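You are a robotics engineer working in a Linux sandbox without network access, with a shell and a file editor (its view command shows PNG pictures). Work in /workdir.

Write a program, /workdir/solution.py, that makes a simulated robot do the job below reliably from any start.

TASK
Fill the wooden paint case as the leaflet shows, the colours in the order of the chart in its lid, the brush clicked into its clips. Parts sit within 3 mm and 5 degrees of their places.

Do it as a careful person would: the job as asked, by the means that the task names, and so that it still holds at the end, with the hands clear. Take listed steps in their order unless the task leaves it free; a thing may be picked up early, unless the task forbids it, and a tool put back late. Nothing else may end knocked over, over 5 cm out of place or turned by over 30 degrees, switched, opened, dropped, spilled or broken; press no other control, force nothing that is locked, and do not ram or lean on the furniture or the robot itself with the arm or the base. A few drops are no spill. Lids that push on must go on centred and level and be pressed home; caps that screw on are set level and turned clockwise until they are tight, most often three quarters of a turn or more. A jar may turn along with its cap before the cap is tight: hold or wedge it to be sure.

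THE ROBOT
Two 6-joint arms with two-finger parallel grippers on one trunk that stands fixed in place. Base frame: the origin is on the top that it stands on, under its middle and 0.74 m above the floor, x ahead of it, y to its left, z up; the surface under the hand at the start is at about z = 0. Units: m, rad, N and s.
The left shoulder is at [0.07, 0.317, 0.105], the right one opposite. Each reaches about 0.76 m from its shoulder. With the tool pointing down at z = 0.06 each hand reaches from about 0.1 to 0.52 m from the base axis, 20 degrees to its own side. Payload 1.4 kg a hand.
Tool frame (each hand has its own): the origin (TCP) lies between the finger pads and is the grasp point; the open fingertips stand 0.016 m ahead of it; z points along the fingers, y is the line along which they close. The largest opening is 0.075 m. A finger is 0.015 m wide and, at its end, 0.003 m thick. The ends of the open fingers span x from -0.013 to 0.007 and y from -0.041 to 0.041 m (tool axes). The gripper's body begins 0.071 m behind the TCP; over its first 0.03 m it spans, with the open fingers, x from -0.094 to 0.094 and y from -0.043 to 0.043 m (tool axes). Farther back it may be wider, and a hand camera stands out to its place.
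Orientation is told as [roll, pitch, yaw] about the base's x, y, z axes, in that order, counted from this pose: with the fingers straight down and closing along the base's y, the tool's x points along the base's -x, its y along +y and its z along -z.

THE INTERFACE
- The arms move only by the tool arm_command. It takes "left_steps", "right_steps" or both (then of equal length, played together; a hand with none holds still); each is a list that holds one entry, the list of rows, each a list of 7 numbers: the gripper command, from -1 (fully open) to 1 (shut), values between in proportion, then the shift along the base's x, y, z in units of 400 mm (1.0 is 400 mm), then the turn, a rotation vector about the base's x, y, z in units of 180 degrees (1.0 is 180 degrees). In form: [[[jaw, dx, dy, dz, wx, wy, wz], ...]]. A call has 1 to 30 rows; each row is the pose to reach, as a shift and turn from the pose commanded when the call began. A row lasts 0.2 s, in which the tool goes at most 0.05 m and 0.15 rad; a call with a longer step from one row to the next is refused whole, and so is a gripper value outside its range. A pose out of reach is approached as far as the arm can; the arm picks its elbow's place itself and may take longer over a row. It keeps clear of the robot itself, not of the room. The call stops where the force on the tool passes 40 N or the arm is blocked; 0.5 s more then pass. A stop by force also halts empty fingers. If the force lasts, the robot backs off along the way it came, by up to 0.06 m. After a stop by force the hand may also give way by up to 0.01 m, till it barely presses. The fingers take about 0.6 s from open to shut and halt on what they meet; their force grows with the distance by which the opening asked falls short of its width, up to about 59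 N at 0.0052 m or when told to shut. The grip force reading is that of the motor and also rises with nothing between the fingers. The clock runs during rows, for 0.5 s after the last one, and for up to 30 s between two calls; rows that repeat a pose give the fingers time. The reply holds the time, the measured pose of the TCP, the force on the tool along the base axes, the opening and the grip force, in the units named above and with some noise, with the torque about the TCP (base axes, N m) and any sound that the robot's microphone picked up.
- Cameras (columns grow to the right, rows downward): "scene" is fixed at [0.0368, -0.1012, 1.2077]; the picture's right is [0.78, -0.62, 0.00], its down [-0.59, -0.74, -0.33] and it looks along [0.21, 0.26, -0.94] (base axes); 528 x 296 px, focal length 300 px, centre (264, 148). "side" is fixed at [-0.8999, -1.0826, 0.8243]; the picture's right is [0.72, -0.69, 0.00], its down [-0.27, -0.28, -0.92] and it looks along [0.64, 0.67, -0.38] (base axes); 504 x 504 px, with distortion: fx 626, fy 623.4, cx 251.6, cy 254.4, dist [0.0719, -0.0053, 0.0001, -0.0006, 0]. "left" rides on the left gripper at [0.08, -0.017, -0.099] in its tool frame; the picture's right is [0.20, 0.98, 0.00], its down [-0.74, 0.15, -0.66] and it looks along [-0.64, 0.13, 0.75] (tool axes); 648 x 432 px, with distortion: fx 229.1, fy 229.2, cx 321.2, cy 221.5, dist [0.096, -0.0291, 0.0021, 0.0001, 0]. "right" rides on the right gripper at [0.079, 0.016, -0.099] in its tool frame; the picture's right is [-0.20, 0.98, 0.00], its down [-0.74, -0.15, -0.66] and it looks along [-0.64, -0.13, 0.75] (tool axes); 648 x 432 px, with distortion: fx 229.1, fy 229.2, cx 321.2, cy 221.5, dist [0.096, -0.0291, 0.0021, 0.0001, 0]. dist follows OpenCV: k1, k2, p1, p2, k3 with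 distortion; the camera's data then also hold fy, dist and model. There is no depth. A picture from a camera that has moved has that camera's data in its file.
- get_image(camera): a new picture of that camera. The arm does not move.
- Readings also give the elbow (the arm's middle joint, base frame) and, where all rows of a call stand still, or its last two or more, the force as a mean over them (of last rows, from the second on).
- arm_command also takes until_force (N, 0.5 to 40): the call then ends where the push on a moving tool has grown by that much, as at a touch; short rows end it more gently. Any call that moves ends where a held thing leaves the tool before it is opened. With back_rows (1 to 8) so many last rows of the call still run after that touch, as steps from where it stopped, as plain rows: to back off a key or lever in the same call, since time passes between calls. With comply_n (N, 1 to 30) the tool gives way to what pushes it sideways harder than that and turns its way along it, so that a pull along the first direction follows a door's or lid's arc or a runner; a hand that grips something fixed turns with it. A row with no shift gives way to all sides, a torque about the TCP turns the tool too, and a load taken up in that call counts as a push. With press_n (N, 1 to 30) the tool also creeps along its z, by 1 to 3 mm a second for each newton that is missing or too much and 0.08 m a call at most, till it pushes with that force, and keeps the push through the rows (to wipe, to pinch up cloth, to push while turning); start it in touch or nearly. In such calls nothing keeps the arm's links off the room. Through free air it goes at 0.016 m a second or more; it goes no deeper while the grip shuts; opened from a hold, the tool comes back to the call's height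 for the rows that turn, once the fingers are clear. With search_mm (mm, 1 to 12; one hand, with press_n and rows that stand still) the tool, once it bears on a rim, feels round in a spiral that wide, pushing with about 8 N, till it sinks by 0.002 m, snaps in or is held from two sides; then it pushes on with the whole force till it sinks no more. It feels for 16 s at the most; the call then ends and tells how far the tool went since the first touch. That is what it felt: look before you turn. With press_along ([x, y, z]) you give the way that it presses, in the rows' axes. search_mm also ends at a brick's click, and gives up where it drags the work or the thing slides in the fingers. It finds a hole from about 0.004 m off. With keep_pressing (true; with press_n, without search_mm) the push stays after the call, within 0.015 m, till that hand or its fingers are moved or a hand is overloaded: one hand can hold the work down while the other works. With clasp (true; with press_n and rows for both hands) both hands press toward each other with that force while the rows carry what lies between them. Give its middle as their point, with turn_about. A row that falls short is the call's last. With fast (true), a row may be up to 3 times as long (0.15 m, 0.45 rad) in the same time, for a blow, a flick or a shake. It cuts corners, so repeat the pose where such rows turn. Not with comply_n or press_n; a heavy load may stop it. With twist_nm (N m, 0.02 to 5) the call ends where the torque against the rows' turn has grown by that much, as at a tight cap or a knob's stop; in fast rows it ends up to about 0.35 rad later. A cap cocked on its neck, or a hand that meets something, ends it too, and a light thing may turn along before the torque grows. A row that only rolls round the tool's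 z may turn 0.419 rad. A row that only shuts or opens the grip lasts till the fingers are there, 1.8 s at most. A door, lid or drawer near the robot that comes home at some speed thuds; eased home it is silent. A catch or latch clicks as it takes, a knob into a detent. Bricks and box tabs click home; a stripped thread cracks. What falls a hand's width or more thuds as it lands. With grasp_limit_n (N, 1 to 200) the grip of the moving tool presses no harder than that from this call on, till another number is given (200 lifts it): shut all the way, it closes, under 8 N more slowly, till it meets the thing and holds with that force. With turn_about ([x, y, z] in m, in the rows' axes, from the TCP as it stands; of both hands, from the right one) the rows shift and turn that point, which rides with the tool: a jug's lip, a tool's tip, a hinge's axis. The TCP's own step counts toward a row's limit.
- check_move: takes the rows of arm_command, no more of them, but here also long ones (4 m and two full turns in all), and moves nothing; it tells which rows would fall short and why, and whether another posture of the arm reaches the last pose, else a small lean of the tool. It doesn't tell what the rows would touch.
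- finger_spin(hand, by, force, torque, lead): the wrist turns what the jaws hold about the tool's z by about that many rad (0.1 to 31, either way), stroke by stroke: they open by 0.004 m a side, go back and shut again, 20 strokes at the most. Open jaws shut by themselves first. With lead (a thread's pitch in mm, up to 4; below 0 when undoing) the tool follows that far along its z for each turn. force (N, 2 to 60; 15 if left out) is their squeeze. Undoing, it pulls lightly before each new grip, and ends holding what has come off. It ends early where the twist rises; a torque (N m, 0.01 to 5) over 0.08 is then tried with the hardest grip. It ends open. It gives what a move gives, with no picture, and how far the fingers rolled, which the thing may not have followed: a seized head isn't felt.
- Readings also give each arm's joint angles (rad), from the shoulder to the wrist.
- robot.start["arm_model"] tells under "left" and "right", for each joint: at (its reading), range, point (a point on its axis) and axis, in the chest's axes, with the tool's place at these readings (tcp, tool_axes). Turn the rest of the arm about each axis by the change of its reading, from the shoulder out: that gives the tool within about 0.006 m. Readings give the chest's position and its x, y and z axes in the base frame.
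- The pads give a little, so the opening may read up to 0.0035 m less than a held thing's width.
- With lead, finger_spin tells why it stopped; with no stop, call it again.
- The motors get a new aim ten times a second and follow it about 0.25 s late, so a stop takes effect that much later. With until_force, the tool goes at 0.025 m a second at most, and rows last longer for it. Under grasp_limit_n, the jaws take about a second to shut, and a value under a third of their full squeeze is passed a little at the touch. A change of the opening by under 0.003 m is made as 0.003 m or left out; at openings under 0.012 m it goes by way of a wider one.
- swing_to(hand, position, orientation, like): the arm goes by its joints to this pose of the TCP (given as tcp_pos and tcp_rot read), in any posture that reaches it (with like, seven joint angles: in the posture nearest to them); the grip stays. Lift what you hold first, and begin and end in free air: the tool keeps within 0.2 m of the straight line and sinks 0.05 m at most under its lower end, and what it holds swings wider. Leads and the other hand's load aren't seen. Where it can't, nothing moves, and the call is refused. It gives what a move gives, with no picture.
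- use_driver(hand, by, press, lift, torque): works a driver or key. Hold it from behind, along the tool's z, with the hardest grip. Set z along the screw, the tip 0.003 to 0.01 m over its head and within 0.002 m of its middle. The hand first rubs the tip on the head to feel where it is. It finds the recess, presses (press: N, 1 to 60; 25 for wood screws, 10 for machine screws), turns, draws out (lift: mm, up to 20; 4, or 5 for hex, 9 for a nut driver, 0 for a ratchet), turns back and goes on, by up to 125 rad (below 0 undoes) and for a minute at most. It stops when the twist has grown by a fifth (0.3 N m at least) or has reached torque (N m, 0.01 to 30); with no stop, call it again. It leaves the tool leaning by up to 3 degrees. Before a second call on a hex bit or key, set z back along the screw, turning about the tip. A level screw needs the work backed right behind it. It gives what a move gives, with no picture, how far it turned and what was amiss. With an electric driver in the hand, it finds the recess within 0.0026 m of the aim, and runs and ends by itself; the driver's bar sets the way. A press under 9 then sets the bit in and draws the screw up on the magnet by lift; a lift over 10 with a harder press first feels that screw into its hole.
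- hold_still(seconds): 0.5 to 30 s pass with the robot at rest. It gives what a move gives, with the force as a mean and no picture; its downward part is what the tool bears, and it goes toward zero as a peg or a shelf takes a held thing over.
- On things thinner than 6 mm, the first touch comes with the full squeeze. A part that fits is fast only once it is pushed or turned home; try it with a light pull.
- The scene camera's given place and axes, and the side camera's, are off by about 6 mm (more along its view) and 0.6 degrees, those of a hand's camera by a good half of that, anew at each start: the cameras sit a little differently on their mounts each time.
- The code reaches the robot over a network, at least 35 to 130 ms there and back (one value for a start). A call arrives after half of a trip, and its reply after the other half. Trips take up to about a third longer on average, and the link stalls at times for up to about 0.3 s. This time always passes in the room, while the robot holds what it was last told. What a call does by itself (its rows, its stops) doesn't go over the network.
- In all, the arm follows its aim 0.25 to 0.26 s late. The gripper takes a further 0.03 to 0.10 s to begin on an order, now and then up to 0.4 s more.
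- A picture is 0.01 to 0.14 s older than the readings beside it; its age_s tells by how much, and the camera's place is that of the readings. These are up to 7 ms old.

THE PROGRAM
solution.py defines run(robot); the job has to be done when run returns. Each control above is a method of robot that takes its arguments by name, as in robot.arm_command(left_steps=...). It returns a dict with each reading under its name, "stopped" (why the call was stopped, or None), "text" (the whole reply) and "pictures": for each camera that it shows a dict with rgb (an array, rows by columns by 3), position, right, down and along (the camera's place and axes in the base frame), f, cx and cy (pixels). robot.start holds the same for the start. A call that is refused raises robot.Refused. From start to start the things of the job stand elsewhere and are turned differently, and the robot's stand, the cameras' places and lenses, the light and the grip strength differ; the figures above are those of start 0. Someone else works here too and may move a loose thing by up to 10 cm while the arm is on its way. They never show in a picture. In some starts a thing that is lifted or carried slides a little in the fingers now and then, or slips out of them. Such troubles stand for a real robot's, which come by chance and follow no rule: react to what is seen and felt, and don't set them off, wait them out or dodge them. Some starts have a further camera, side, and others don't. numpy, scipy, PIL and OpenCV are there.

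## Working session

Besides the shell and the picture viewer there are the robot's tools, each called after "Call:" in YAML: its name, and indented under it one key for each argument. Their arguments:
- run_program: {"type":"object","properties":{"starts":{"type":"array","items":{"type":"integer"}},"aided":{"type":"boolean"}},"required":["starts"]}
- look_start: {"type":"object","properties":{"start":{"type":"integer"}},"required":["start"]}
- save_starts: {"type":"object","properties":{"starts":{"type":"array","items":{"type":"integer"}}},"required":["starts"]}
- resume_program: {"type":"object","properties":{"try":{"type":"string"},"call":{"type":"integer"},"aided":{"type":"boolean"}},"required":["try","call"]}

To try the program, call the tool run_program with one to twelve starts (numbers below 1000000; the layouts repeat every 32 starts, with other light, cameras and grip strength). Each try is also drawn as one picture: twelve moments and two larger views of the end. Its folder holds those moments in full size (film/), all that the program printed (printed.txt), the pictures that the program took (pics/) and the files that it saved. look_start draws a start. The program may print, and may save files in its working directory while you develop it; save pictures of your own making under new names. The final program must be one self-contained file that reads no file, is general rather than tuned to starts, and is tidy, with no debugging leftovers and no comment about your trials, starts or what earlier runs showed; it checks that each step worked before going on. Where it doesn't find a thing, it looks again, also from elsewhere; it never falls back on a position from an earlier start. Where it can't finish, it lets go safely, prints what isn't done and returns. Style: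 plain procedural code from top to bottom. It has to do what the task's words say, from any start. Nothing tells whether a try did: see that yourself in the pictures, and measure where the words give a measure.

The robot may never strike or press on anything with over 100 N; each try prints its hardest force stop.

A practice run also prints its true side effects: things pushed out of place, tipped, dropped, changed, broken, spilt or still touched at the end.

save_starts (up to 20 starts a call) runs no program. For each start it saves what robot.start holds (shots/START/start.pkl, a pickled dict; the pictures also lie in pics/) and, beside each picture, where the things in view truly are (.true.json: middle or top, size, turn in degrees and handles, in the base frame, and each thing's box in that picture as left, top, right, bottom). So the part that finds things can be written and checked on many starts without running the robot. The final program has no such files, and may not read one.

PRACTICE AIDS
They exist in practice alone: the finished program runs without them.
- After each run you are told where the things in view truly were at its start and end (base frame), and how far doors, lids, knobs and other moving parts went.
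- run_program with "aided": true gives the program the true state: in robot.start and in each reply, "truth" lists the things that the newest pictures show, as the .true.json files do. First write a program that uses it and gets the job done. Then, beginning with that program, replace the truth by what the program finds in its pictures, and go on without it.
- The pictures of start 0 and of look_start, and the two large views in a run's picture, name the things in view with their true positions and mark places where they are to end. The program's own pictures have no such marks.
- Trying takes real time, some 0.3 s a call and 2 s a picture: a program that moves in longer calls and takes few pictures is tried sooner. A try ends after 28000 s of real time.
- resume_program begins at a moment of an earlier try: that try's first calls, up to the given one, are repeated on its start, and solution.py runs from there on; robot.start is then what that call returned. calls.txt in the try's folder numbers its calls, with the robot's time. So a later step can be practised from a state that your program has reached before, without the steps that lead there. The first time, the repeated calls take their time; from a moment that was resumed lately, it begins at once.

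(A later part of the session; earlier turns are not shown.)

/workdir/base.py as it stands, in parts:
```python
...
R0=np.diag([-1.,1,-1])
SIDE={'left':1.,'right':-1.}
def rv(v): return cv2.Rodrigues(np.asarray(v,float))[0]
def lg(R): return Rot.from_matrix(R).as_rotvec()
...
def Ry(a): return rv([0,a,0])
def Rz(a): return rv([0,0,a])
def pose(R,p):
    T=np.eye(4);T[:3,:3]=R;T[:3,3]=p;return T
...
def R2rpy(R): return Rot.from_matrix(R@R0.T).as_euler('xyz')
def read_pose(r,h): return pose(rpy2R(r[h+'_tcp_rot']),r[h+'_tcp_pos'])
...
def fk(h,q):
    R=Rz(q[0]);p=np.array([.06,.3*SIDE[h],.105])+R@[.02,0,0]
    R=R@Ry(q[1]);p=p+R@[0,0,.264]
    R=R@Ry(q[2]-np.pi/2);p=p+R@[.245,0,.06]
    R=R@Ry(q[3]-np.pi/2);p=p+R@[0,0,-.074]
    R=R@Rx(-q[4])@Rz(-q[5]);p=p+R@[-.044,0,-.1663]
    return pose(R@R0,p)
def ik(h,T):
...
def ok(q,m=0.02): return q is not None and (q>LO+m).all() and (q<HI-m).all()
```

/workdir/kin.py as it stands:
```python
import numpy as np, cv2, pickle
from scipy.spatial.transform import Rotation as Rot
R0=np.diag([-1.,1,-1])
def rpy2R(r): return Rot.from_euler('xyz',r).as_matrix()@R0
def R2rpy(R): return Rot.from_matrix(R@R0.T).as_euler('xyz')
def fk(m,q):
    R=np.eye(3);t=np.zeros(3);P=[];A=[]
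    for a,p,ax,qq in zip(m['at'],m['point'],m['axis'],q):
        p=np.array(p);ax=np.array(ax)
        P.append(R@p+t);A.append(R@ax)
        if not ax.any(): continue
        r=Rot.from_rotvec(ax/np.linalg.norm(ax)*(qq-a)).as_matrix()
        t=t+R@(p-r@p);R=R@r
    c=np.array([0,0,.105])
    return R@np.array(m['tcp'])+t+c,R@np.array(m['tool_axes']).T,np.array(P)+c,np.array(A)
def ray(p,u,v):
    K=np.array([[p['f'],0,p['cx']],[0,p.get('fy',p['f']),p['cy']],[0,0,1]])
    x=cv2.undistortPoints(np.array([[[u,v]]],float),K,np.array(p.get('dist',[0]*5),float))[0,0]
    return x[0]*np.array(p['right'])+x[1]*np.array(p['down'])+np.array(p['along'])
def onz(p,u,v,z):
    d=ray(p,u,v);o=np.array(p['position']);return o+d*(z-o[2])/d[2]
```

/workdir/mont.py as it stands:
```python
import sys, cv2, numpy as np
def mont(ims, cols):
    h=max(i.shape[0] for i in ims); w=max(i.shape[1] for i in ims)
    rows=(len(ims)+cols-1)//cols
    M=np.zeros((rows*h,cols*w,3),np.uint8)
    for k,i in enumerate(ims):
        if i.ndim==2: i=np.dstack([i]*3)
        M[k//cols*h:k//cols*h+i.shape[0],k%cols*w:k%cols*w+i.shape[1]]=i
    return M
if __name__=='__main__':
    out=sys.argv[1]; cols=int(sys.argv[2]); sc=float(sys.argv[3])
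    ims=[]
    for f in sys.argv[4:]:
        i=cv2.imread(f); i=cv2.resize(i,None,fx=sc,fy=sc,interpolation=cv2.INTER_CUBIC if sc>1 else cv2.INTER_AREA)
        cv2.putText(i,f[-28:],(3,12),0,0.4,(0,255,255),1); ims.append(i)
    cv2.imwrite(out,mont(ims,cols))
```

```bash
cd /workdir; cat > mv.py <<'E'
class S: pass
def init(robot):
    S.robot=robot;S.last=robot.start;S.cmd={h:read_pose(robot.start,h) for h in SIDE};S.jaw={h:-1. for h in SIDE};S.log=[]
def swing(h,T):
    r=S.robot.swing_to(hand=h,position=list(map(float,T[:3,3])),orientation=list(map(float,R2rpy(T[:3,:3]))));S.cmd[h]=T.copy();S.last=r;return r
def between(A,B,t):
    return pose(rv(t*lg(B[:3,:3]@A[:3,:3].T))@A[:3,:3],A[:3,3]+t*(B[:3,3]-A[:3,3]))
def rows_for(h,Ts,jaw):
    A=S.cmd[h]
    return [[float(jaw)]+list(map(float,(T[:3,3]-A[:3,3])/.4))+list(map(float,lg(T[:3,:3]@A[:3,:3].T)/np.pi)) for T in Ts]
def line(h,T,step=.035,jaw=None,hold=0,**kw):
    A=S.cmd[h]
    if jaw is not None:S.jaw[h]=jaw
    n=int(max(np.linalg.norm(T[:3,3]-A[:3,3])/step,np.linalg.norm(lg(T[:3,:3]@A[:3,:3].T))/(step*3)))+1
    Ts=[between(A,T,(i+1)/n) for i in range(n)]+[T]*hold
    for i in range(0,len(Ts),30):
        r=S.robot.arm_command(**{h+'_steps':[rows_for(h,Ts[i:i+30],S.jaw[h])]},**kw);S.cmd[h]=Ts[i:i+30][-1].copy();S.last=r
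        if r['stopped']: print('STOP',r['text']);break
    return r
def shot(c,tag=''):
    r=S.robot.get_image(camera=c);S.log.append((tag,c,r,{h:S.cmd[h].copy() for h in SIDE}));return r
def dump(): pickle.dump(S.log,open('log.pkl','wb'))
def err(h,r=None):
    T=read_pose(r or S.last,h);A=S.cmd[h];return (T[:3,3]-A[:3,3])*1e3,np.degrees(lg(T[:3,:3]@A[:3,:3].T))
E
cat > e1.py <<'E'
def run(robot):
    init(robot)
    h='left'
    r=swing(h,fk(h,[0.1,.1,1.3,1.1,0,0]));print(r['text']);print(err(h),r.keys())
    r=shot(h);print(r['text'],r.keys())
    n=np.array([-np.cos(.52),0,np.sin(.52)]);up=np.array([np.sin(.52),0,np.cos(.52)])
    for y,s,dist in[(.5,.15,.3),(.34,.21,.19),(.44,.21,.19),(.54,.21,.19),(.62,.21,.2),(.62,.12,.19),(.54,.12,.18),(.44,.12,.18),(.34,.12,.18),(.38,.05,.17),(.58,.05,.18)]:
        c=np.array([.565,y,0])+up*s
        yaw=np.arctan2(y-.3,.55)*.7
        for pit in(45,50,55,60,65,70):
            R=Rz(yaw)@Ry(-np.radians(pit))@R0
            look=R@np.array([-np.sin(.3),0,np.cos(.3)])
            T=pose(R,c-look*dist-R@[.08,-.017,-.099])
            if ok(ik(h,T),.05):break
        else: print('no',y,s);continue
        r=line(h,T);print(y,s,pit,err(h));shot(h)
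    print(r['text'],r.keys())
    shot('scene')
    dump()
E
cat base.py mv.py e1.py > solution.py
```

```text
(no output)
```

Call:
run_program:
  starts: [2]
  aided: true

```text
start 2: the program ran to its end; ended at 16 s after 25 calls; force stops 0; side effects: none; picture: runs/004_start2/film.png
truly, at the start (base frame, m): wooden paint case middle [0.255, -0.033, 0.013], turned 159.0 degrees; white pan insert middle [0.671, -0.177, 0.016], turned -85.0 degrees; yellow paint pan middle [0.14, 0.127, 0.008], turned -4.0 degrees; orange paint pan middle [0.156, -0.275, 0.008], turned 108.0 degrees; red paint pan middle [0.382, -0.217, 0.008], turned -5.0 degrees; pink paint pan middle [0.226, 0.332, 0.008], turned -108.0 degrees; purple paint pan middle [0.33, -0.314, 0.008], turned 97.0 degrees; blue paint pan middle [0.365, 0.204, 0.008], turned -155.0 degrees; teal paint pan middle [0.263, 0.541, 0.008], turned 33.0 degrees; green paint pan middle [0.229, -0.259, 0.008], turned 79.0 degrees; gold paint pan middle [0.202, 0.423, 0.008], turned 156.0 degrees; beige paint pan middle [0.193, 0.145, 0.008], turned 135.0 degrees; brown paint pan middle [0.428, -0.335, 0.008], turned -126.0 degrees; grey paint pan middle [0.49, 0.481, 0.008], turned -154.0 degrees; black paint pan middle [0.271, 0.187, 0.008], turned -177.0 degrees; white paint pan middle [0.463, -0.407, 0.008], turned 142.0 degrees
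truly, at the end (base frame, m): wooden paint case middle [0.255, -0.033, 0.013], turned 159.0 degrees; white pan insert middle [0.671, -0.177, 0.016], turned -85.0 degrees; yellow paint pan middle [0.14, 0.127, 0.008], turned -4.0 degrees; orange paint pan middle [0.156, -0.275, 0.008], turned 108.0 degrees; red paint pan middle [0.382, -0.217, 0.008], turned -5.0 degrees; pink paint pan middle [0.226, 0.332, 0.008], turned -108.0 degrees; purple paint pan middle [0.33, -0.314, 0.008], turned 97.0 degrees; blue paint pan middle [0.365, 0.204, 0.008], turned -155.0 degrees; teal paint pan middle [0.263, 0.541, 0.008], turned 33.0 degrees; green paint pan middle [0.229, -0.259, 0.008], turned 79.0 degrees; gold paint pan middle [0.202, 0.423, 0.008], turned 156.0 degrees; beige paint pan middle [0.193, 0.145, 0.008], turned 135.0 degrees; brown paint pan middle [0.428, -0.335, 0.008], turned -126.0 degrees; grey paint pan middle [0.49, 0.481, 0.008], turned -154.0 degrees; black paint pan middle [0.271, 0.187, 0.008], turned -177.0 degrees; white paint pan middle [0.463, -0.407, 0.008], turned 142.0 degrees
eft_grip_width', 'left_grip_force', 'left_joint angles', 'left_elbow', 'right_tcp_pos', 'right_tcp_rot', 'right_contact_force', 'right_ft_torque', 'right_grip_width', 'right_grip_force', 'right_joint angles', 'right_elbow', 'chest position', 'chest axes', 'truth', 'pictures'])
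taken dict_keys(['stopped', 'text', 'taken', 'truth', 'pictures'])
0.5 0.15 45 (array([-1.5634,  0.649 , -0.106 ]), array([0.1655, 0.0057, 0.1541]))
0.34 0.21 50 (array([ 1.435, -1.146,  0.848]), array([-0.0874, -0.4256,  0.1647]))
0.44 0.21 55 (array([-0.6013, -1.1833, -3.4078]), array([-0.1649,  0.5486,  0.1083]))
0.54 0.21 60 (array([-2.4346,  0.211 ,  3.1453]), array([ 0.0294, -0.099 ,  0.0562]))
0.62 0.21 60 (array([-1.291 , -0.7758,  3.7279]), array([ 0.358 , -0.2195, -0.1749]))
0.62 0.12 50 (array([ 0.1616,  0.006 , -1.6483]), array([0.0756, 0.0087, 0.1531]))
0.54 0.12 45 (array([0.8949, 1.5706, 0.7158]), array([ 0.0586, -0.1979, -0.0011]))
0.44 0.12 45 (array([ 1.3659,  0.4235, -3.0842]), array([-0.0139,  0.0789, -0.0273]))
0.34 0.12 45 (array([ 0.6318, -0.1202, -1.9842]), array([-0.2337,  0.5846, -0.1912]))
0.38 0.05 45 (array([ 0.1415, -0.0118, -1.2712]), array([-0.1233,  0.4136, -0.2016]))
0.58 0.05 45 (array([-0.4623, -0.2209,  1.9632]), array([ 0.1062, -0.0609, -0.1839]))
clock: 15.9
left_tcp_pos: [0.553, 0.5853, 0.1159]
left_tcp_rot: [0.002, -0.787, 0.325]
left_contact_force: [-1.8, -1.5, -0.9]
left_ft_torque: [-0.01, -0.03, -0.02]
left_grip_width: 0.0749
left_grip_force: 0.1
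left_joint angles: [-0.56, 0.654, 0.0, 1.147, 0.567, 1.407, -0.168]
left_elbow: [0.2131, 0.396, 0.3141]
right_tcp_pos: [0.3981, -0.2965, 0.1187]
right_tcp_rot: [0.002, 0.03, 0.0]
right_contact_force: [0.1, 0.4, 0.3]
right_ft_torque: [-0.03, -0.04, 0.01]
right_grip_width: 0.0749
right_grip_force: 0.1
right_joint angles: [0.007, 0.463, 0.0, 1.285, 1.426, 1.567, 0.007]
right_elbow: [0.198, -0.2989, 0.341]
left joints allow a turn about the tool's z of: [1.92, -2.269]
chest position: [-0.0, 0.0001, 0.1051]
chest axes: [[1.0, 0.0, 0.0], [0.0, 1.0, 0.0], [0.0, 0.0, 1.0]] dict_keys(['stopped', 'text', 'clock', 'left_tcp_pos', 'left_tcp_rot', 'left_contact_force', 'left_ft_torque', 'left_grip_width', 'left_grip_force', 'left_joint angles', 'left_elbow', 'right_tcp_pos', 'right_tcp_rot', 'right_contact_force', 'right_ft_torque', 'right_grip_width', 'right_grip_force', 'right_joint angles', 'right_elbow', "left joints allow a turn about the tool's z of", 'chest position', 'chest axes', 'truth', 'pictures'])
```

```bash
cd /workdir; ls runs/004_start2 runs/004_start2/pics | head -60; cat runs/004_start2/calls.txt | head -5; python3 - <<'E'
from base import *
from mont import mont
L=pickle.load(open('runs/004_start2/log.pkl','rb'))
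ims=[cv2.rotate(r['pictures'][c]['rgb'][:300,:,::-1],cv2.ROTATE_180) for t,c,r,_ in L[1:12]]
cv2.imwrite('v/a.png',mont(ims,3))
print(L[1][2]['taken'],[t['name'] for t in L[1][2]['truth']])
E
```

```text
runs/004_start2:
calls.txt
film
film.png
log.pkl
pics
printed.txt
solution.py

runs/004_start2/pics:
000_left.json
000_left.png
000_right.json
000_right.png
000_scene.json
000_scene.png
000_side.json
000_side.png
002_left.json
002_left.png
004_left.json
004_left.png
006_left.json
006_left.png
009_left.json
009_left.png
011_left.json
011_left.png
013_left.json
013_left.png
015_left.json
015_left.png
017_left.json
017_left.png
020_left.json
020_left.png
022_left.json
022_left.png
024_left.json
024_left.png
026_left.json
026_left.png
027_scene.json
027_scene.png
1 1.0 s swing_to
2 1.0 s get_image
3 2.6 s arm_command
4 2.6 s get_image
5 4.4 s arm_command
 ['wooden paint case', 'white pan insert', 'yellow paint pan', 'orange paint pan', 'red paint pan', 'pink paint pan', 'purple paint pan', 'blue paint pan', 'teal paint pan', 'green paint pan', 'gold paint pan', 'beige paint pan', 'brown paint pan', 'grey paint pan', 'black paint pan', 'white paint pan']
```

View /workdir/v/a.png

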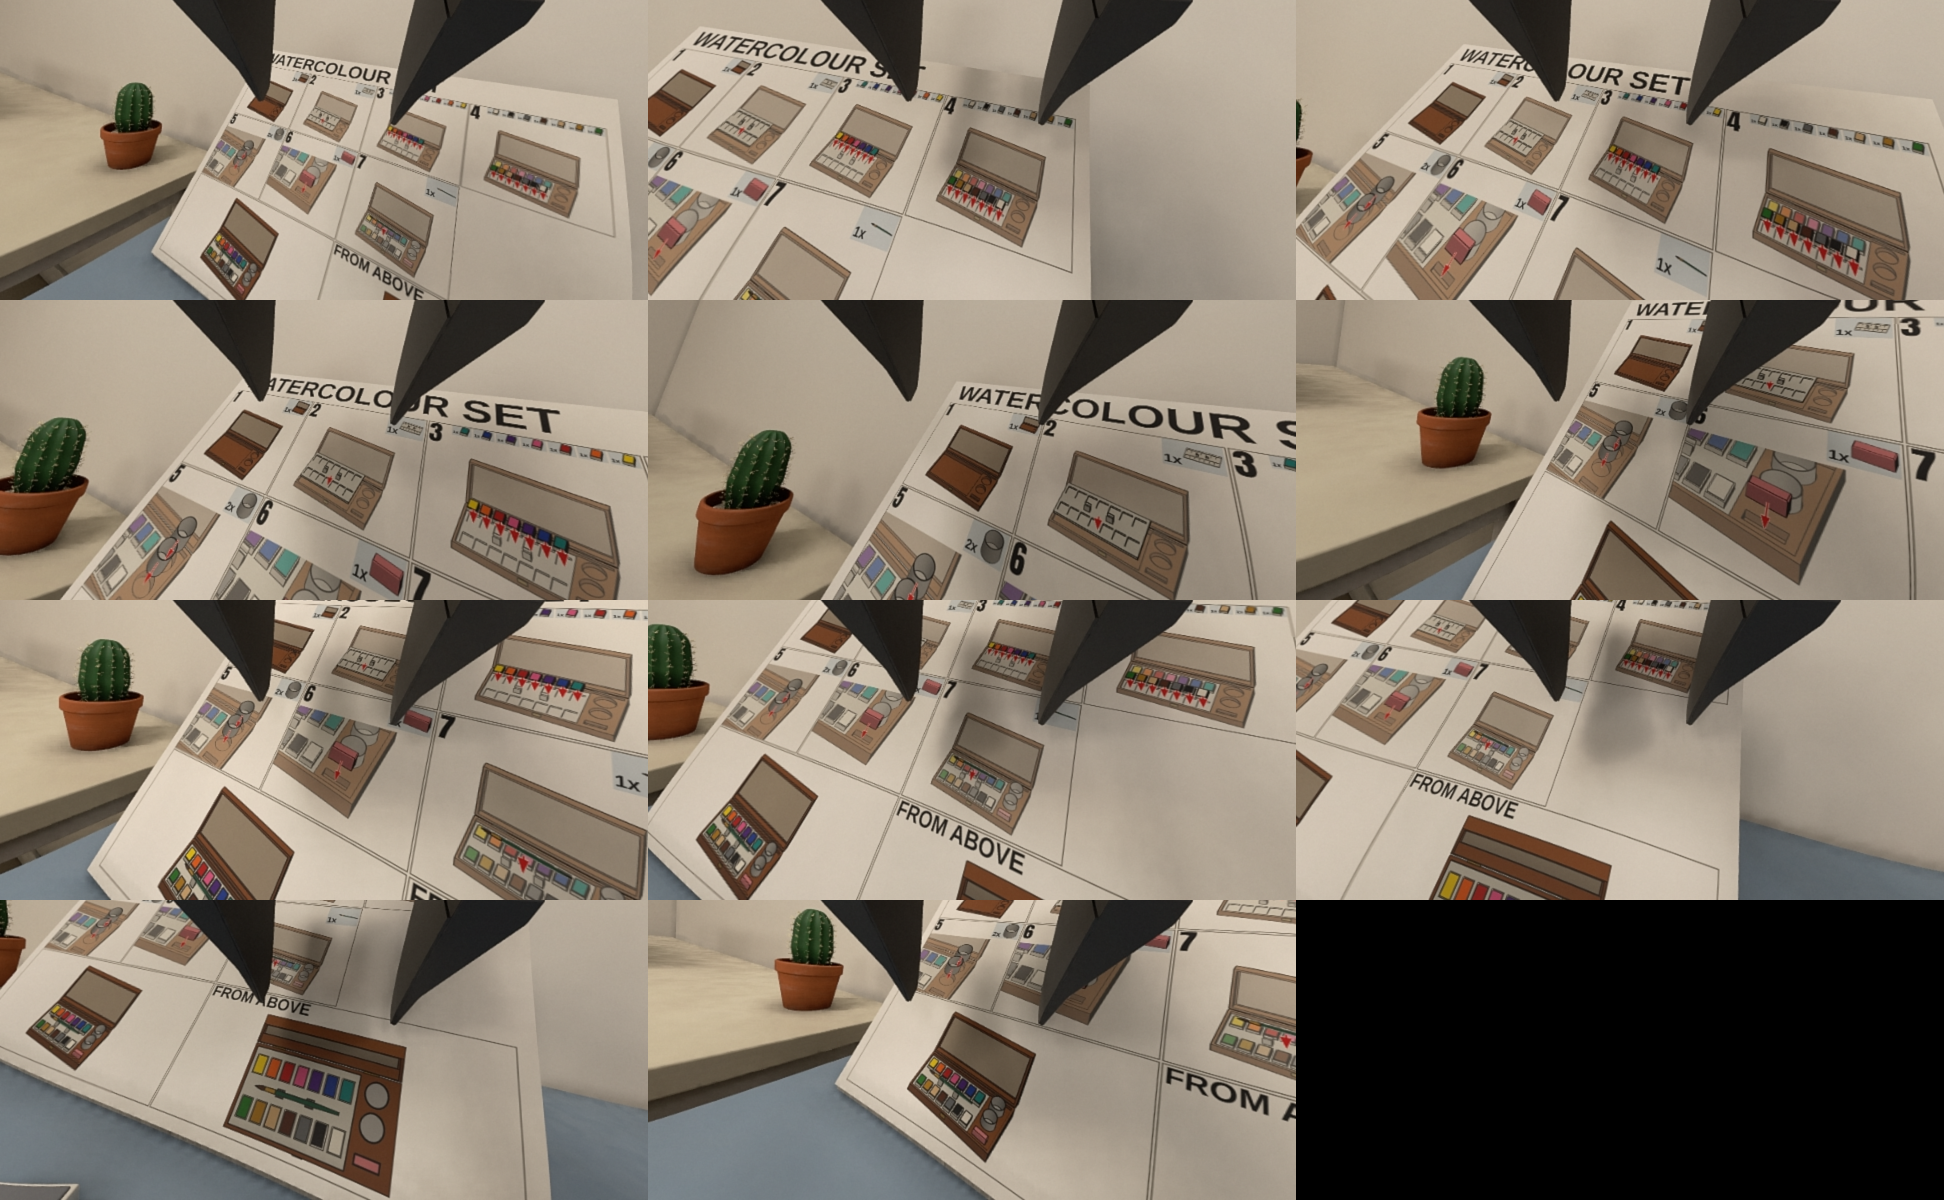

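```bash
cd /workdir; python3 - <<'E'
from base import *
from mont import mont
L=pickle.load(open('runs/004_start2/log.pkl','rb'))
def und(p):
    K=np.array([[p['f'],0,p['cx']],[0,p['fy'],p['cy']],[0,0,1]]);return cv2.undistort(p['rgb'][:,:,::-1],K,p['dist'])
a=cv2.rotate(und(L[10][2]['pictures']['left'])[:300],cv2.ROTATE_180)
b=cv2.resize(a[100:300,200:430],None,fx=4,fy=4,interpolation=cv2.INTER_CUBIC)
c=cv2.rotate(und(L[6][2]['pictures']['left'])[:300],cv2.ROTATE_180)
c=cv2.resize(c[90:290,230:490],None,fx=4,fy=4,interpolation=cv2.INTER_CUBIC)
cv2.imwrite('v/a.png',mont([b,c],2))
E
```

```text
(no output)
```

View /workdir/v/a.png

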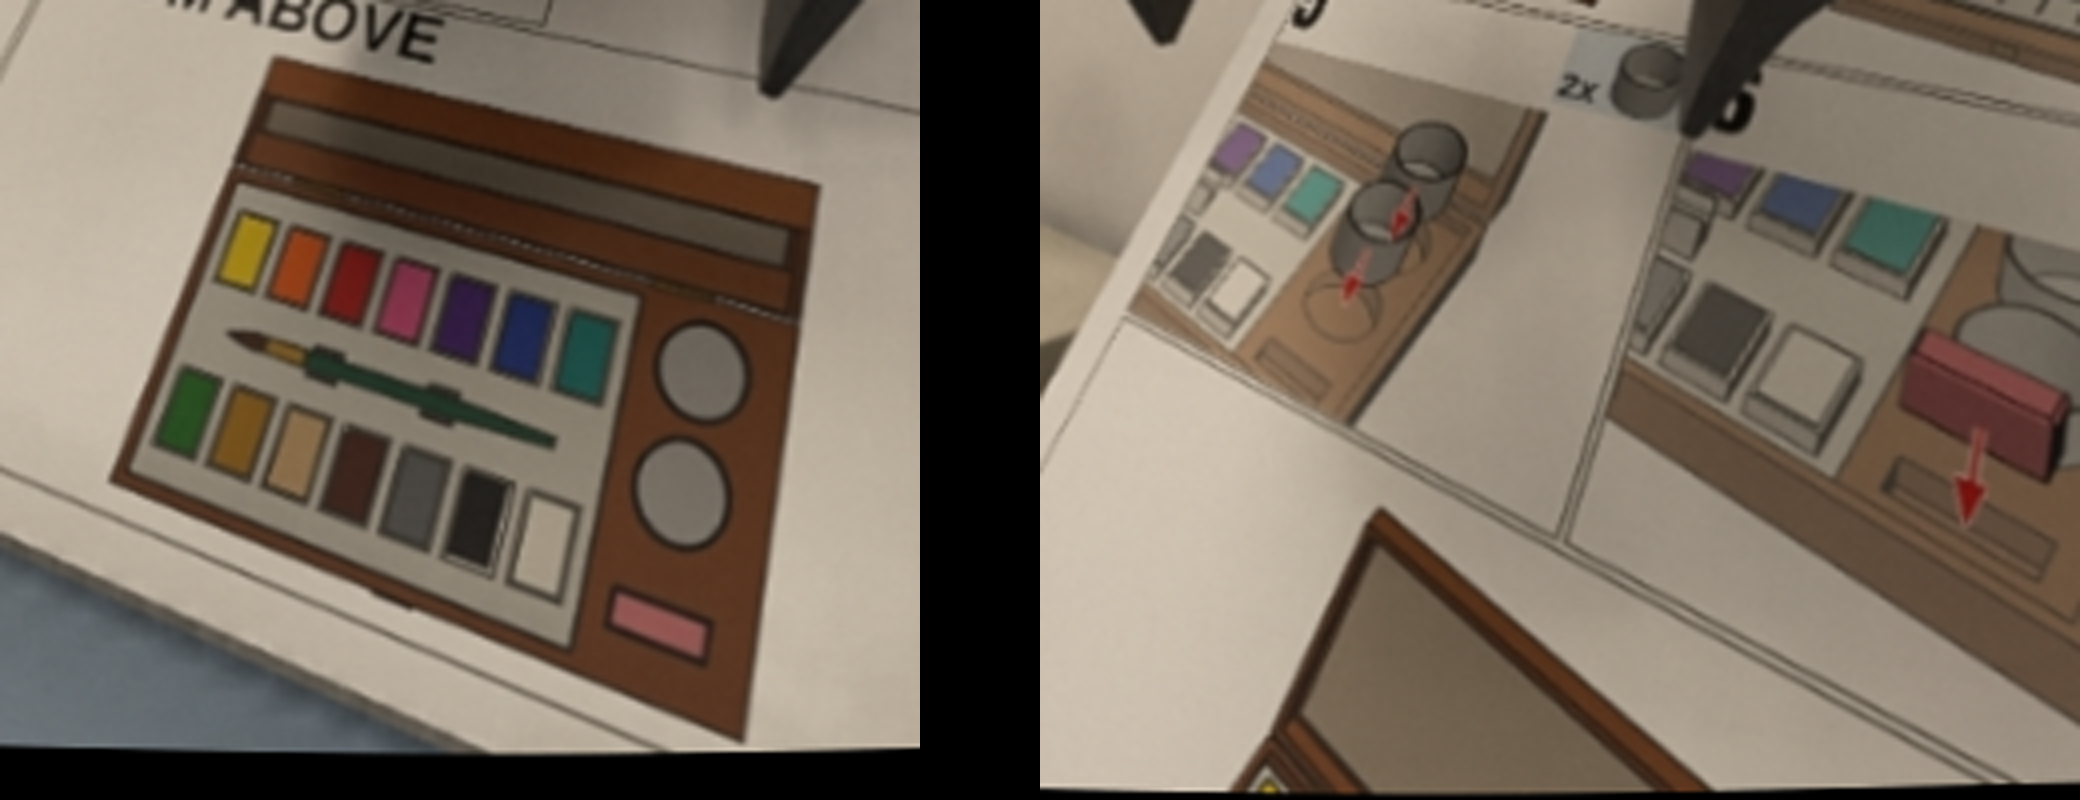

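```bash
cd /workdir; python3 - <<'E'
from base import *
b=cv2.imread('v/a.png')[:, :920]
src=np.float32([[109,482],[745,745],[800,322],[232,165]])
k=4
dst=np.float32([[-148,-76],[148,-76],[148,76],[-148,76]])*[k,-k]+[640,560]
H=cv2.getPerspectiveTransform(src,np.float32(dst));o=cv2.warpPerspective(b,H,(1280,900),flags=cv2.INTER_CUBIC)
for x in range(-150,151,10):
    cv2.line(o,(640+x*k,0),(640+x*k,900),(0,255,255) if x%50==0 else (90,140,140),1);cv2.putText(o,str(x),(640+x*k-10,890),0,.35,(255,0,0))
for y in range(-80,141,10):
    cv2.line(o,(0,560-y*k),(1280,560-y*k),(0,255,255) if y%50==0 else (90,140,140),1);cv2.putText(o,str(y),(0,560-y*k),0,.35,(255,0,0))
cv2.imwrite('v/b.png',o)
import json
# chart order in all starts, rectified from the scene camera
from mont import mont
import kin
ims=[]
for s in range(32):
    d=pickle.load(open(f'shots/{s}/start.pkl','rb'));t=json.load(open(f'shots/{s}/pics/000_scene.true.json'))['things'][0]
    p=d['pictures']['scene'];R=Rz(np.radians(t['yaw']));c=np.array(t['centre']);c[2]=0
    u,v=np.meshgrid(np.arange(-170,170)/1e3,np.arange(180,-10,-1)/1e3)
    P=np.stack([u,.085+v*np.sin(.25),.026+v*np.cos(.25)],-1)@R.T+c-p['position']
    z=P@p['along'];im=cv2.remap(p['rgb'][:,:,::-1],np.float32(P@p['right']/z*p['f']+p['cx']),np.float32(P@p['down']/z*p['f']+p['cy']),cv2.INTER_CUBIC)
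    cv2.putText(im,str(s),(0,12),0,.5,(0,255,255));ims.append(im)
cv2.imwrite('v/c.png',mont(ims,6))
E
```

```text
(no output)
```

View /workdir/v/b.png

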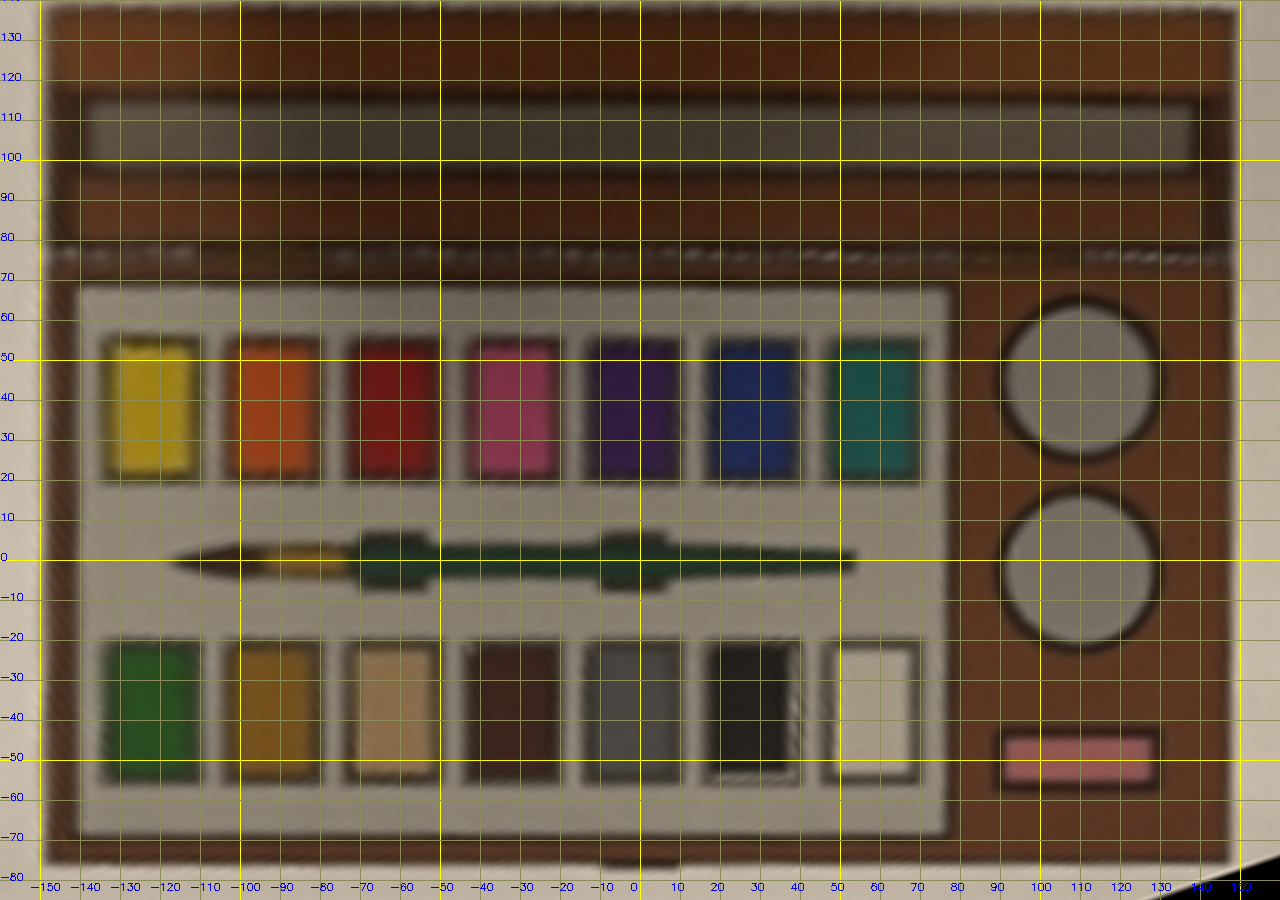

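View /workdir/v/c.png

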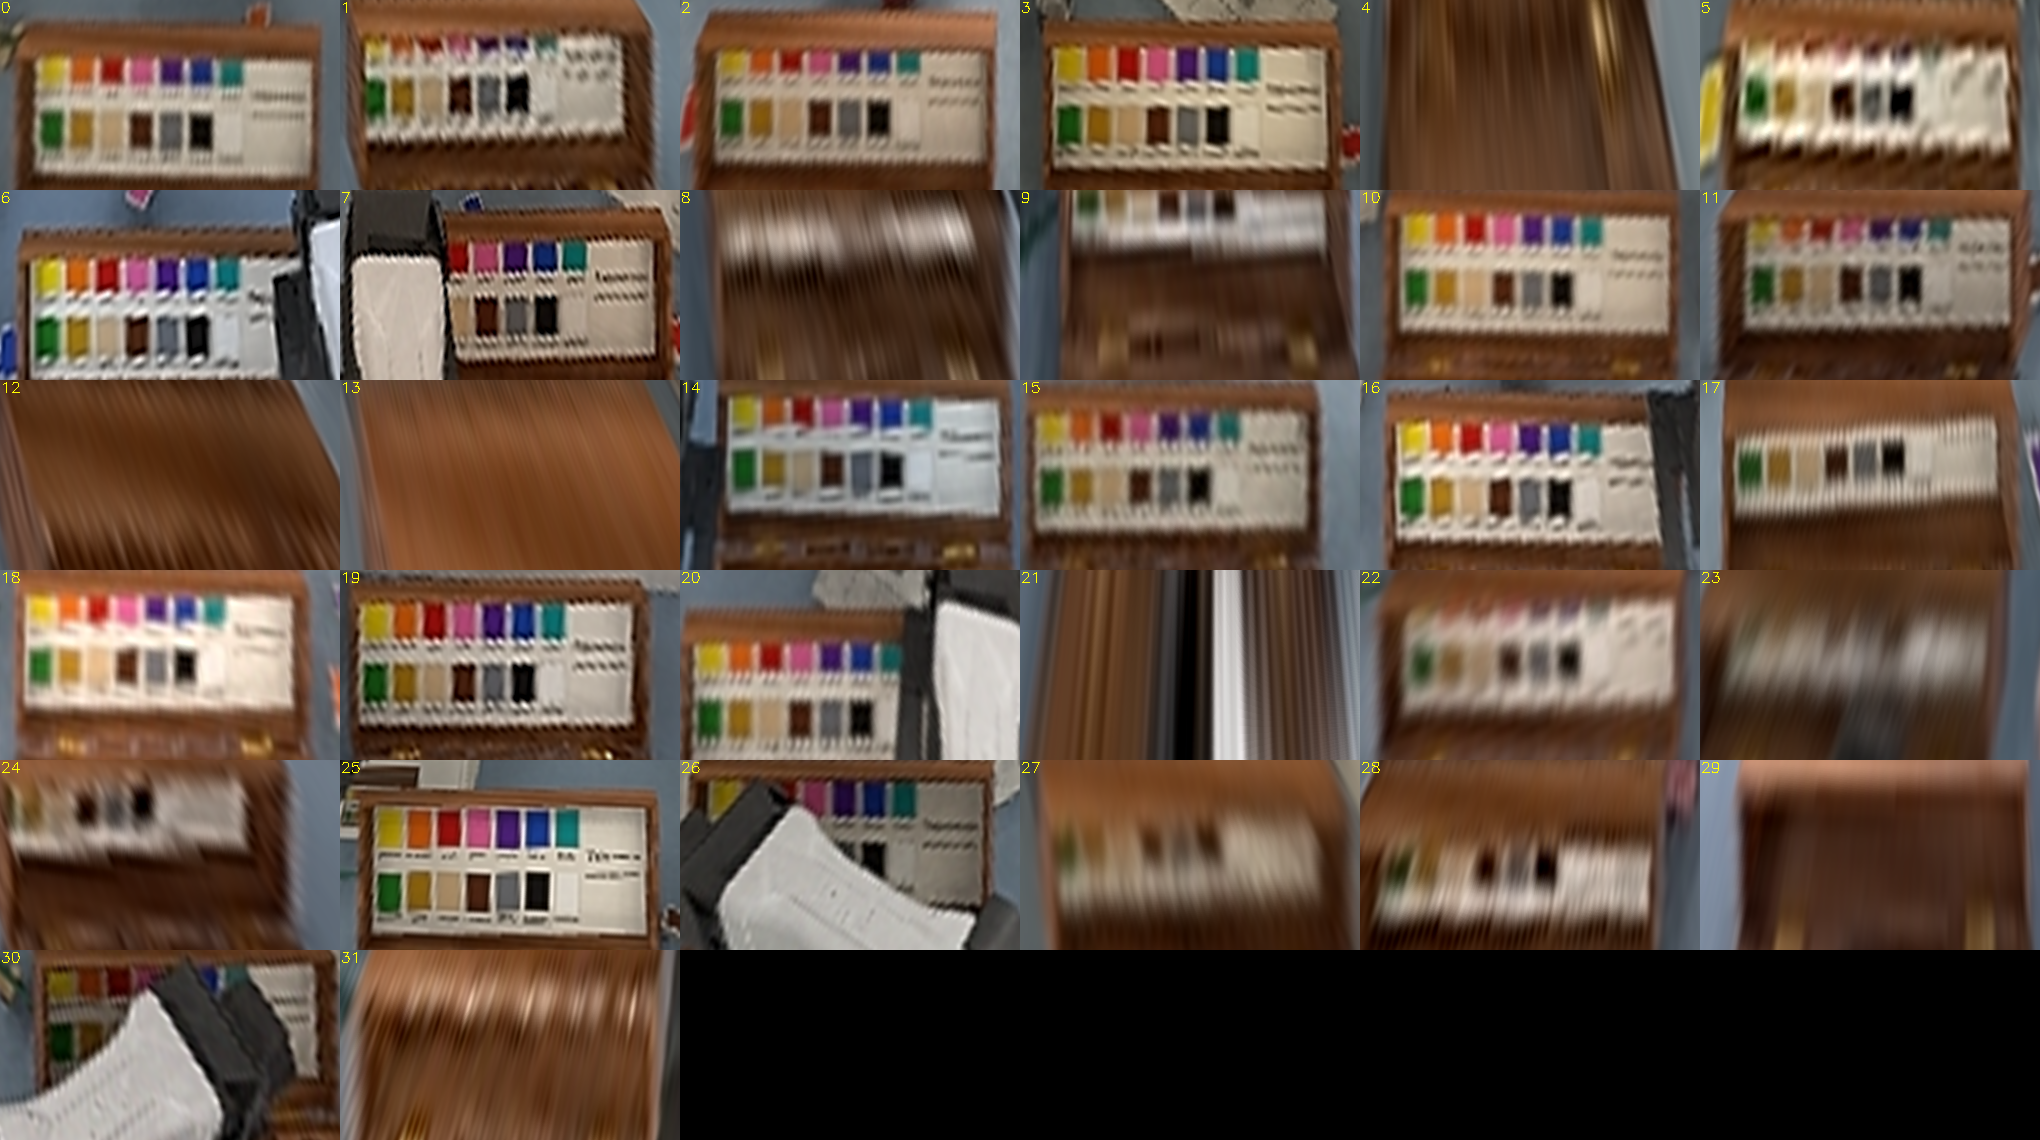

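```bash
cd /workdir
cat > e2.py <<'E'
def aim(h,c,dist,yaw,pit,roll=0,ang=.3):
    R=Rz(yaw)@Ry(-pit)@Rz(roll)@R0
    look=R@np.array([-np.sin(ang),0,np.cos(ang)])
    return pose(R,np.array(c)-look*dist-R@[.08,-.017*SIDE[h],-.099])
def goq(h,q,**kw):
    q0=ik(h,S.cmd[h]);n=int(np.abs(q-q0).max()/.07)+1
    Ts=[fk(h,q0+(q-q0)*(i+1)/n) for i in range(n)]
    for i in range(0,len(Ts),30):
        r=S.robot.arm_command(**{h+'_steps':[rows_for(h,Ts[i:i+30],S.jaw[h])]},**kw);S.cmd[h]=Ts[i:i+30][-1].copy();S.last=r
        if r['stopped']: print('STOP',r['text']);break
def shot(c,tag=''):
    r=S.robot.get_image(camera=c);S.log.append((tag,c,r,{h:S.cmd[h].copy() for h in SIDE},{k:v for k,v in S.last.items() if k not in('pictures','text')}));return r
def run(robot):
    init(robot);rng=np.random.default_rng(1)
    home=np.array([0,-.1,1.3,1.4,0,0])
    for h in SIDE: swing(h,fk(h,home))
    shot('scene')
    for h in SIDE:
        n=0
        while n<36:
            q=np.array([rng.uniform(-.9,.9),rng.uniform(-.5,.7),rng.uniform(.8,1.9),rng.uniform(.8,1.5),rng.uniform(-.4,.4),rng.uniform(-1.9,1.9)])
            T=fk(h,q)
            if not(.13<T[2,3]<.24 and .12<T[0,3]<.36 and T[2,2]<-.8 and T[1,3]*SIDE[h]>.05):continue
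            q0=ik(h,S.cmd[h])
            if min(fk(h,q0+(q-q0)*t)[2,3] for t in np.linspace(0,1,9))<.12:continue
            n+=1;goq(h,q);S.last=robot.hold_still(seconds=.5);shot(h,'cal')
        goq(h,home)
    # the gripper from outside
    for roll,jaw in[(0,-1),(np.pi/2,-1),(-np.pi/2,-1),(0,1),(np.pi/2,1)]:
        T=pose(Rz(roll-.6)@R0,[.27,.13,.12]);goq('left',ik('left',T));line('left',T,jaw=jaw,hold=4)
        T=aim('right',[.29,.13,.19],.25,1.2,1.25);q=ik('right',T);print(q,ok(q));goq('right',q);shot('right','grip');shot('left','grip')
    dump()
E
cat base.py mv.py e2.py > solution.py; python3 -c "
from solution import *
T=aim('right',[.29,.13,.19],.25,1.2,1.25);print(T,ik('right',T))
for roll in(0,1.57,-1.57):print(ik('left',pose(Rz(roll-.6)@R0,[.27,.13,.12])))
print(fk('left',[0,-.1,1.3,1.4,0,0]))"
```

```text
[[-0.1143 -0.932   0.3439  0.2585]
 [-0.2939  0.3624  0.8845  0.002 ]
 [-0.949   0.     -0.3153  0.2399]
 [ 0.      0.      0.      1.    ]] [ 0.8537 -0.4666  2.2063  0.1706 -0.3279 -0.1133]
[-0.6693  0.1593  1.6729  1.3094 -0.     -0.0693]
[-0.5175 -0.0069  1.8524  1.2962 -0.     -1.4875]
[-0.8394  0.0195  1.8257  1.2963 -0.      1.3306]
[[-0.8569  0.      0.5155  0.3464]
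 [ 0.      1.      0.      0.3   ]
 [-0.5155  0.     -0.8569  0.2838]
 [ 0.      0.      0.      1.    ]]
```

```bash
cd /workdir; sed -i 's/\[.29,.13,.19\],.25,1.2,1.25/[.29,.13,.17],.32,1.3,1.3/' e2.py; cat base.py mv.py e2.py > solution.py; python3 -c "
from solution import *
T=aim('right',[.29,.13,.17],.32,1.3,1.3);print(T,ik('right',T))"
```

```text
[[-0.0716 -0.9636  0.2578  0.2521]
 [-0.2578  0.2675  0.9284 -0.0702]
 [-0.9636  0.     -0.2675  0.2113]
 [ 0.      0.      0.      1.    ]] [ 0.5175 -0.6773  2.4312  0.19   -0.7469 -0.2599]
```

Call:
run_program:
  starts: [19]
  aided: true

```text
start 19: the program ran to its end; ended at 493 s after 260 calls; force stops 0; side effects: none; picture: runs/005_start19/film.png
truly, at the start (base frame, m): wooden paint case middle [0.534, 0.04, 0.013], turned -87.0 degrees; white pan insert middle [0.52, -0.289, 0.016], turned -68.0 degrees; yellow paint pan middle [0.295, 0.265, 0.008], turned -92.0 degrees; orange paint pan middle [0.369, -0.241, 0.008], turned 0.0 degrees; red paint pan middle [0.27, -0.247, 0.008], turned -149.0 degrees; pink paint pan middle [0.285, 0.044, 0.008], turned -71.0 degrees; purple paint pan middle [0.313, -0.093, 0.008], turned -110.0 degrees; blue paint pan middle [0.399, 0.063, 0.008], turned 104.0 degrees; teal paint pan middle [0.131, 0.051, 0.008], turned 88.0 degrees; green paint pan middle [0.187, -0.052, 0.008], turned -33.0 degrees; gold paint pan middle [0.182, 0.513, 0.008], turned -27.0 degrees; beige paint pan middle [0.289, 0.415, 0.008], turned 5.0 degrees; brown paint pan middle [0.377, -0.069, 0.008], turned -140.0 degrees; grey paint pan middle [0.369, 0.46, 0.008], turned 162.0 degrees; black paint pan middle [0.331, 0.168, 0.008], turned -73.0 degrees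; white paint pan middle [0.239, 0.15, 0.008], turned -178.0 degrees
truly, at the end (base frame, m): wooden paint case middle [0.534, 0.04, 0.013], turned -87.0 degrees; white pan insert middle [0.52, -0.289, 0.016], turned -68.0 degrees; yellow paint pan middle [0.295, 0.265, 0.008], turned -92.0 degrees; orange paint pan middle [0.369, -0.241, 0.008], turned 0.0 degrees; red paint pan middle [0.27, -0.247, 0.008], turned -149.0 degrees; pink paint pan middle [0.285, 0.044, 0.008], turned -71.0 degrees; purple paint pan middle [0.313, -0.093, 0.008], turned -110.0 degrees; blue paint pan middle [0.399, 0.063, 0.008], turned 104.0 degrees; teal paint pan middle [0.131, 0.051, 0.008], turned 88.0 degrees; green paint pan middle [0.187, -0.052, 0.008], turned -33.0 degrees; gold paint pan middle [0.182, 0.513, 0.008], turned -27.0 degrees; beige paint pan middle [0.289, 0.415, 0.008], turned 5.0 degrees; brown paint pan middle [0.377, -0.069, 0.008], turned -140.0 degrees; grey paint pan middle [0.369, 0.46, 0.008], turned 162.0 degrees; black paint pan middle [0.331, 0.168, 0.008], turned -73.0 degrees; white paint pan middle [0.239, 0.15, 0.008], turned -178.0 degrees
[ 0.5175 -0.6773  2.4312  0.19   -0.7469 -0.2599] True
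[ 0.5175 -0.6773  2.4312  0.19   -0.7469 -0.2599] True
[ 0.5175 -0.6773  2.4312  0.19   -0.7469 -0.2599] True
[ 0.5175 -0.6773  2.4312  0.19   -0.7469 -0.2599] True
[ 0.5175 -0.6773  2.4312  0.19   -0.7469 -0.2599] True
```

```bash
cd /workdir; python3 - <<'E'
from base import *
from mont import mont
L=pickle.load(open('runs/005_start19/log.pkl','rb'))
G=[l for l in L if l[0]=='grip']
ims=[cv2.resize(cv2.rotate(l[2]['pictures'][l[1]]['rgb'][:260,130:500,::-1],cv2.ROTATE_180),None,fx=1.75,fy=1.75,interpolation=cv2.INTER_CUBIC) for l in G if l[1]=='right']
ims.append(G[-1][2]['pictures']['left']['rgb'][...,::-1])
cv2.imwrite('v/a.png',mont(ims,3))
C=[l for l in L if l[0]=='cal']
cv2.imwrite('v/b.png',mont([l[2]['pictures'][l[1]]['rgb'][:300,:,::-1] for l in C[::6]],3))
E
```

```text
(no output)
```

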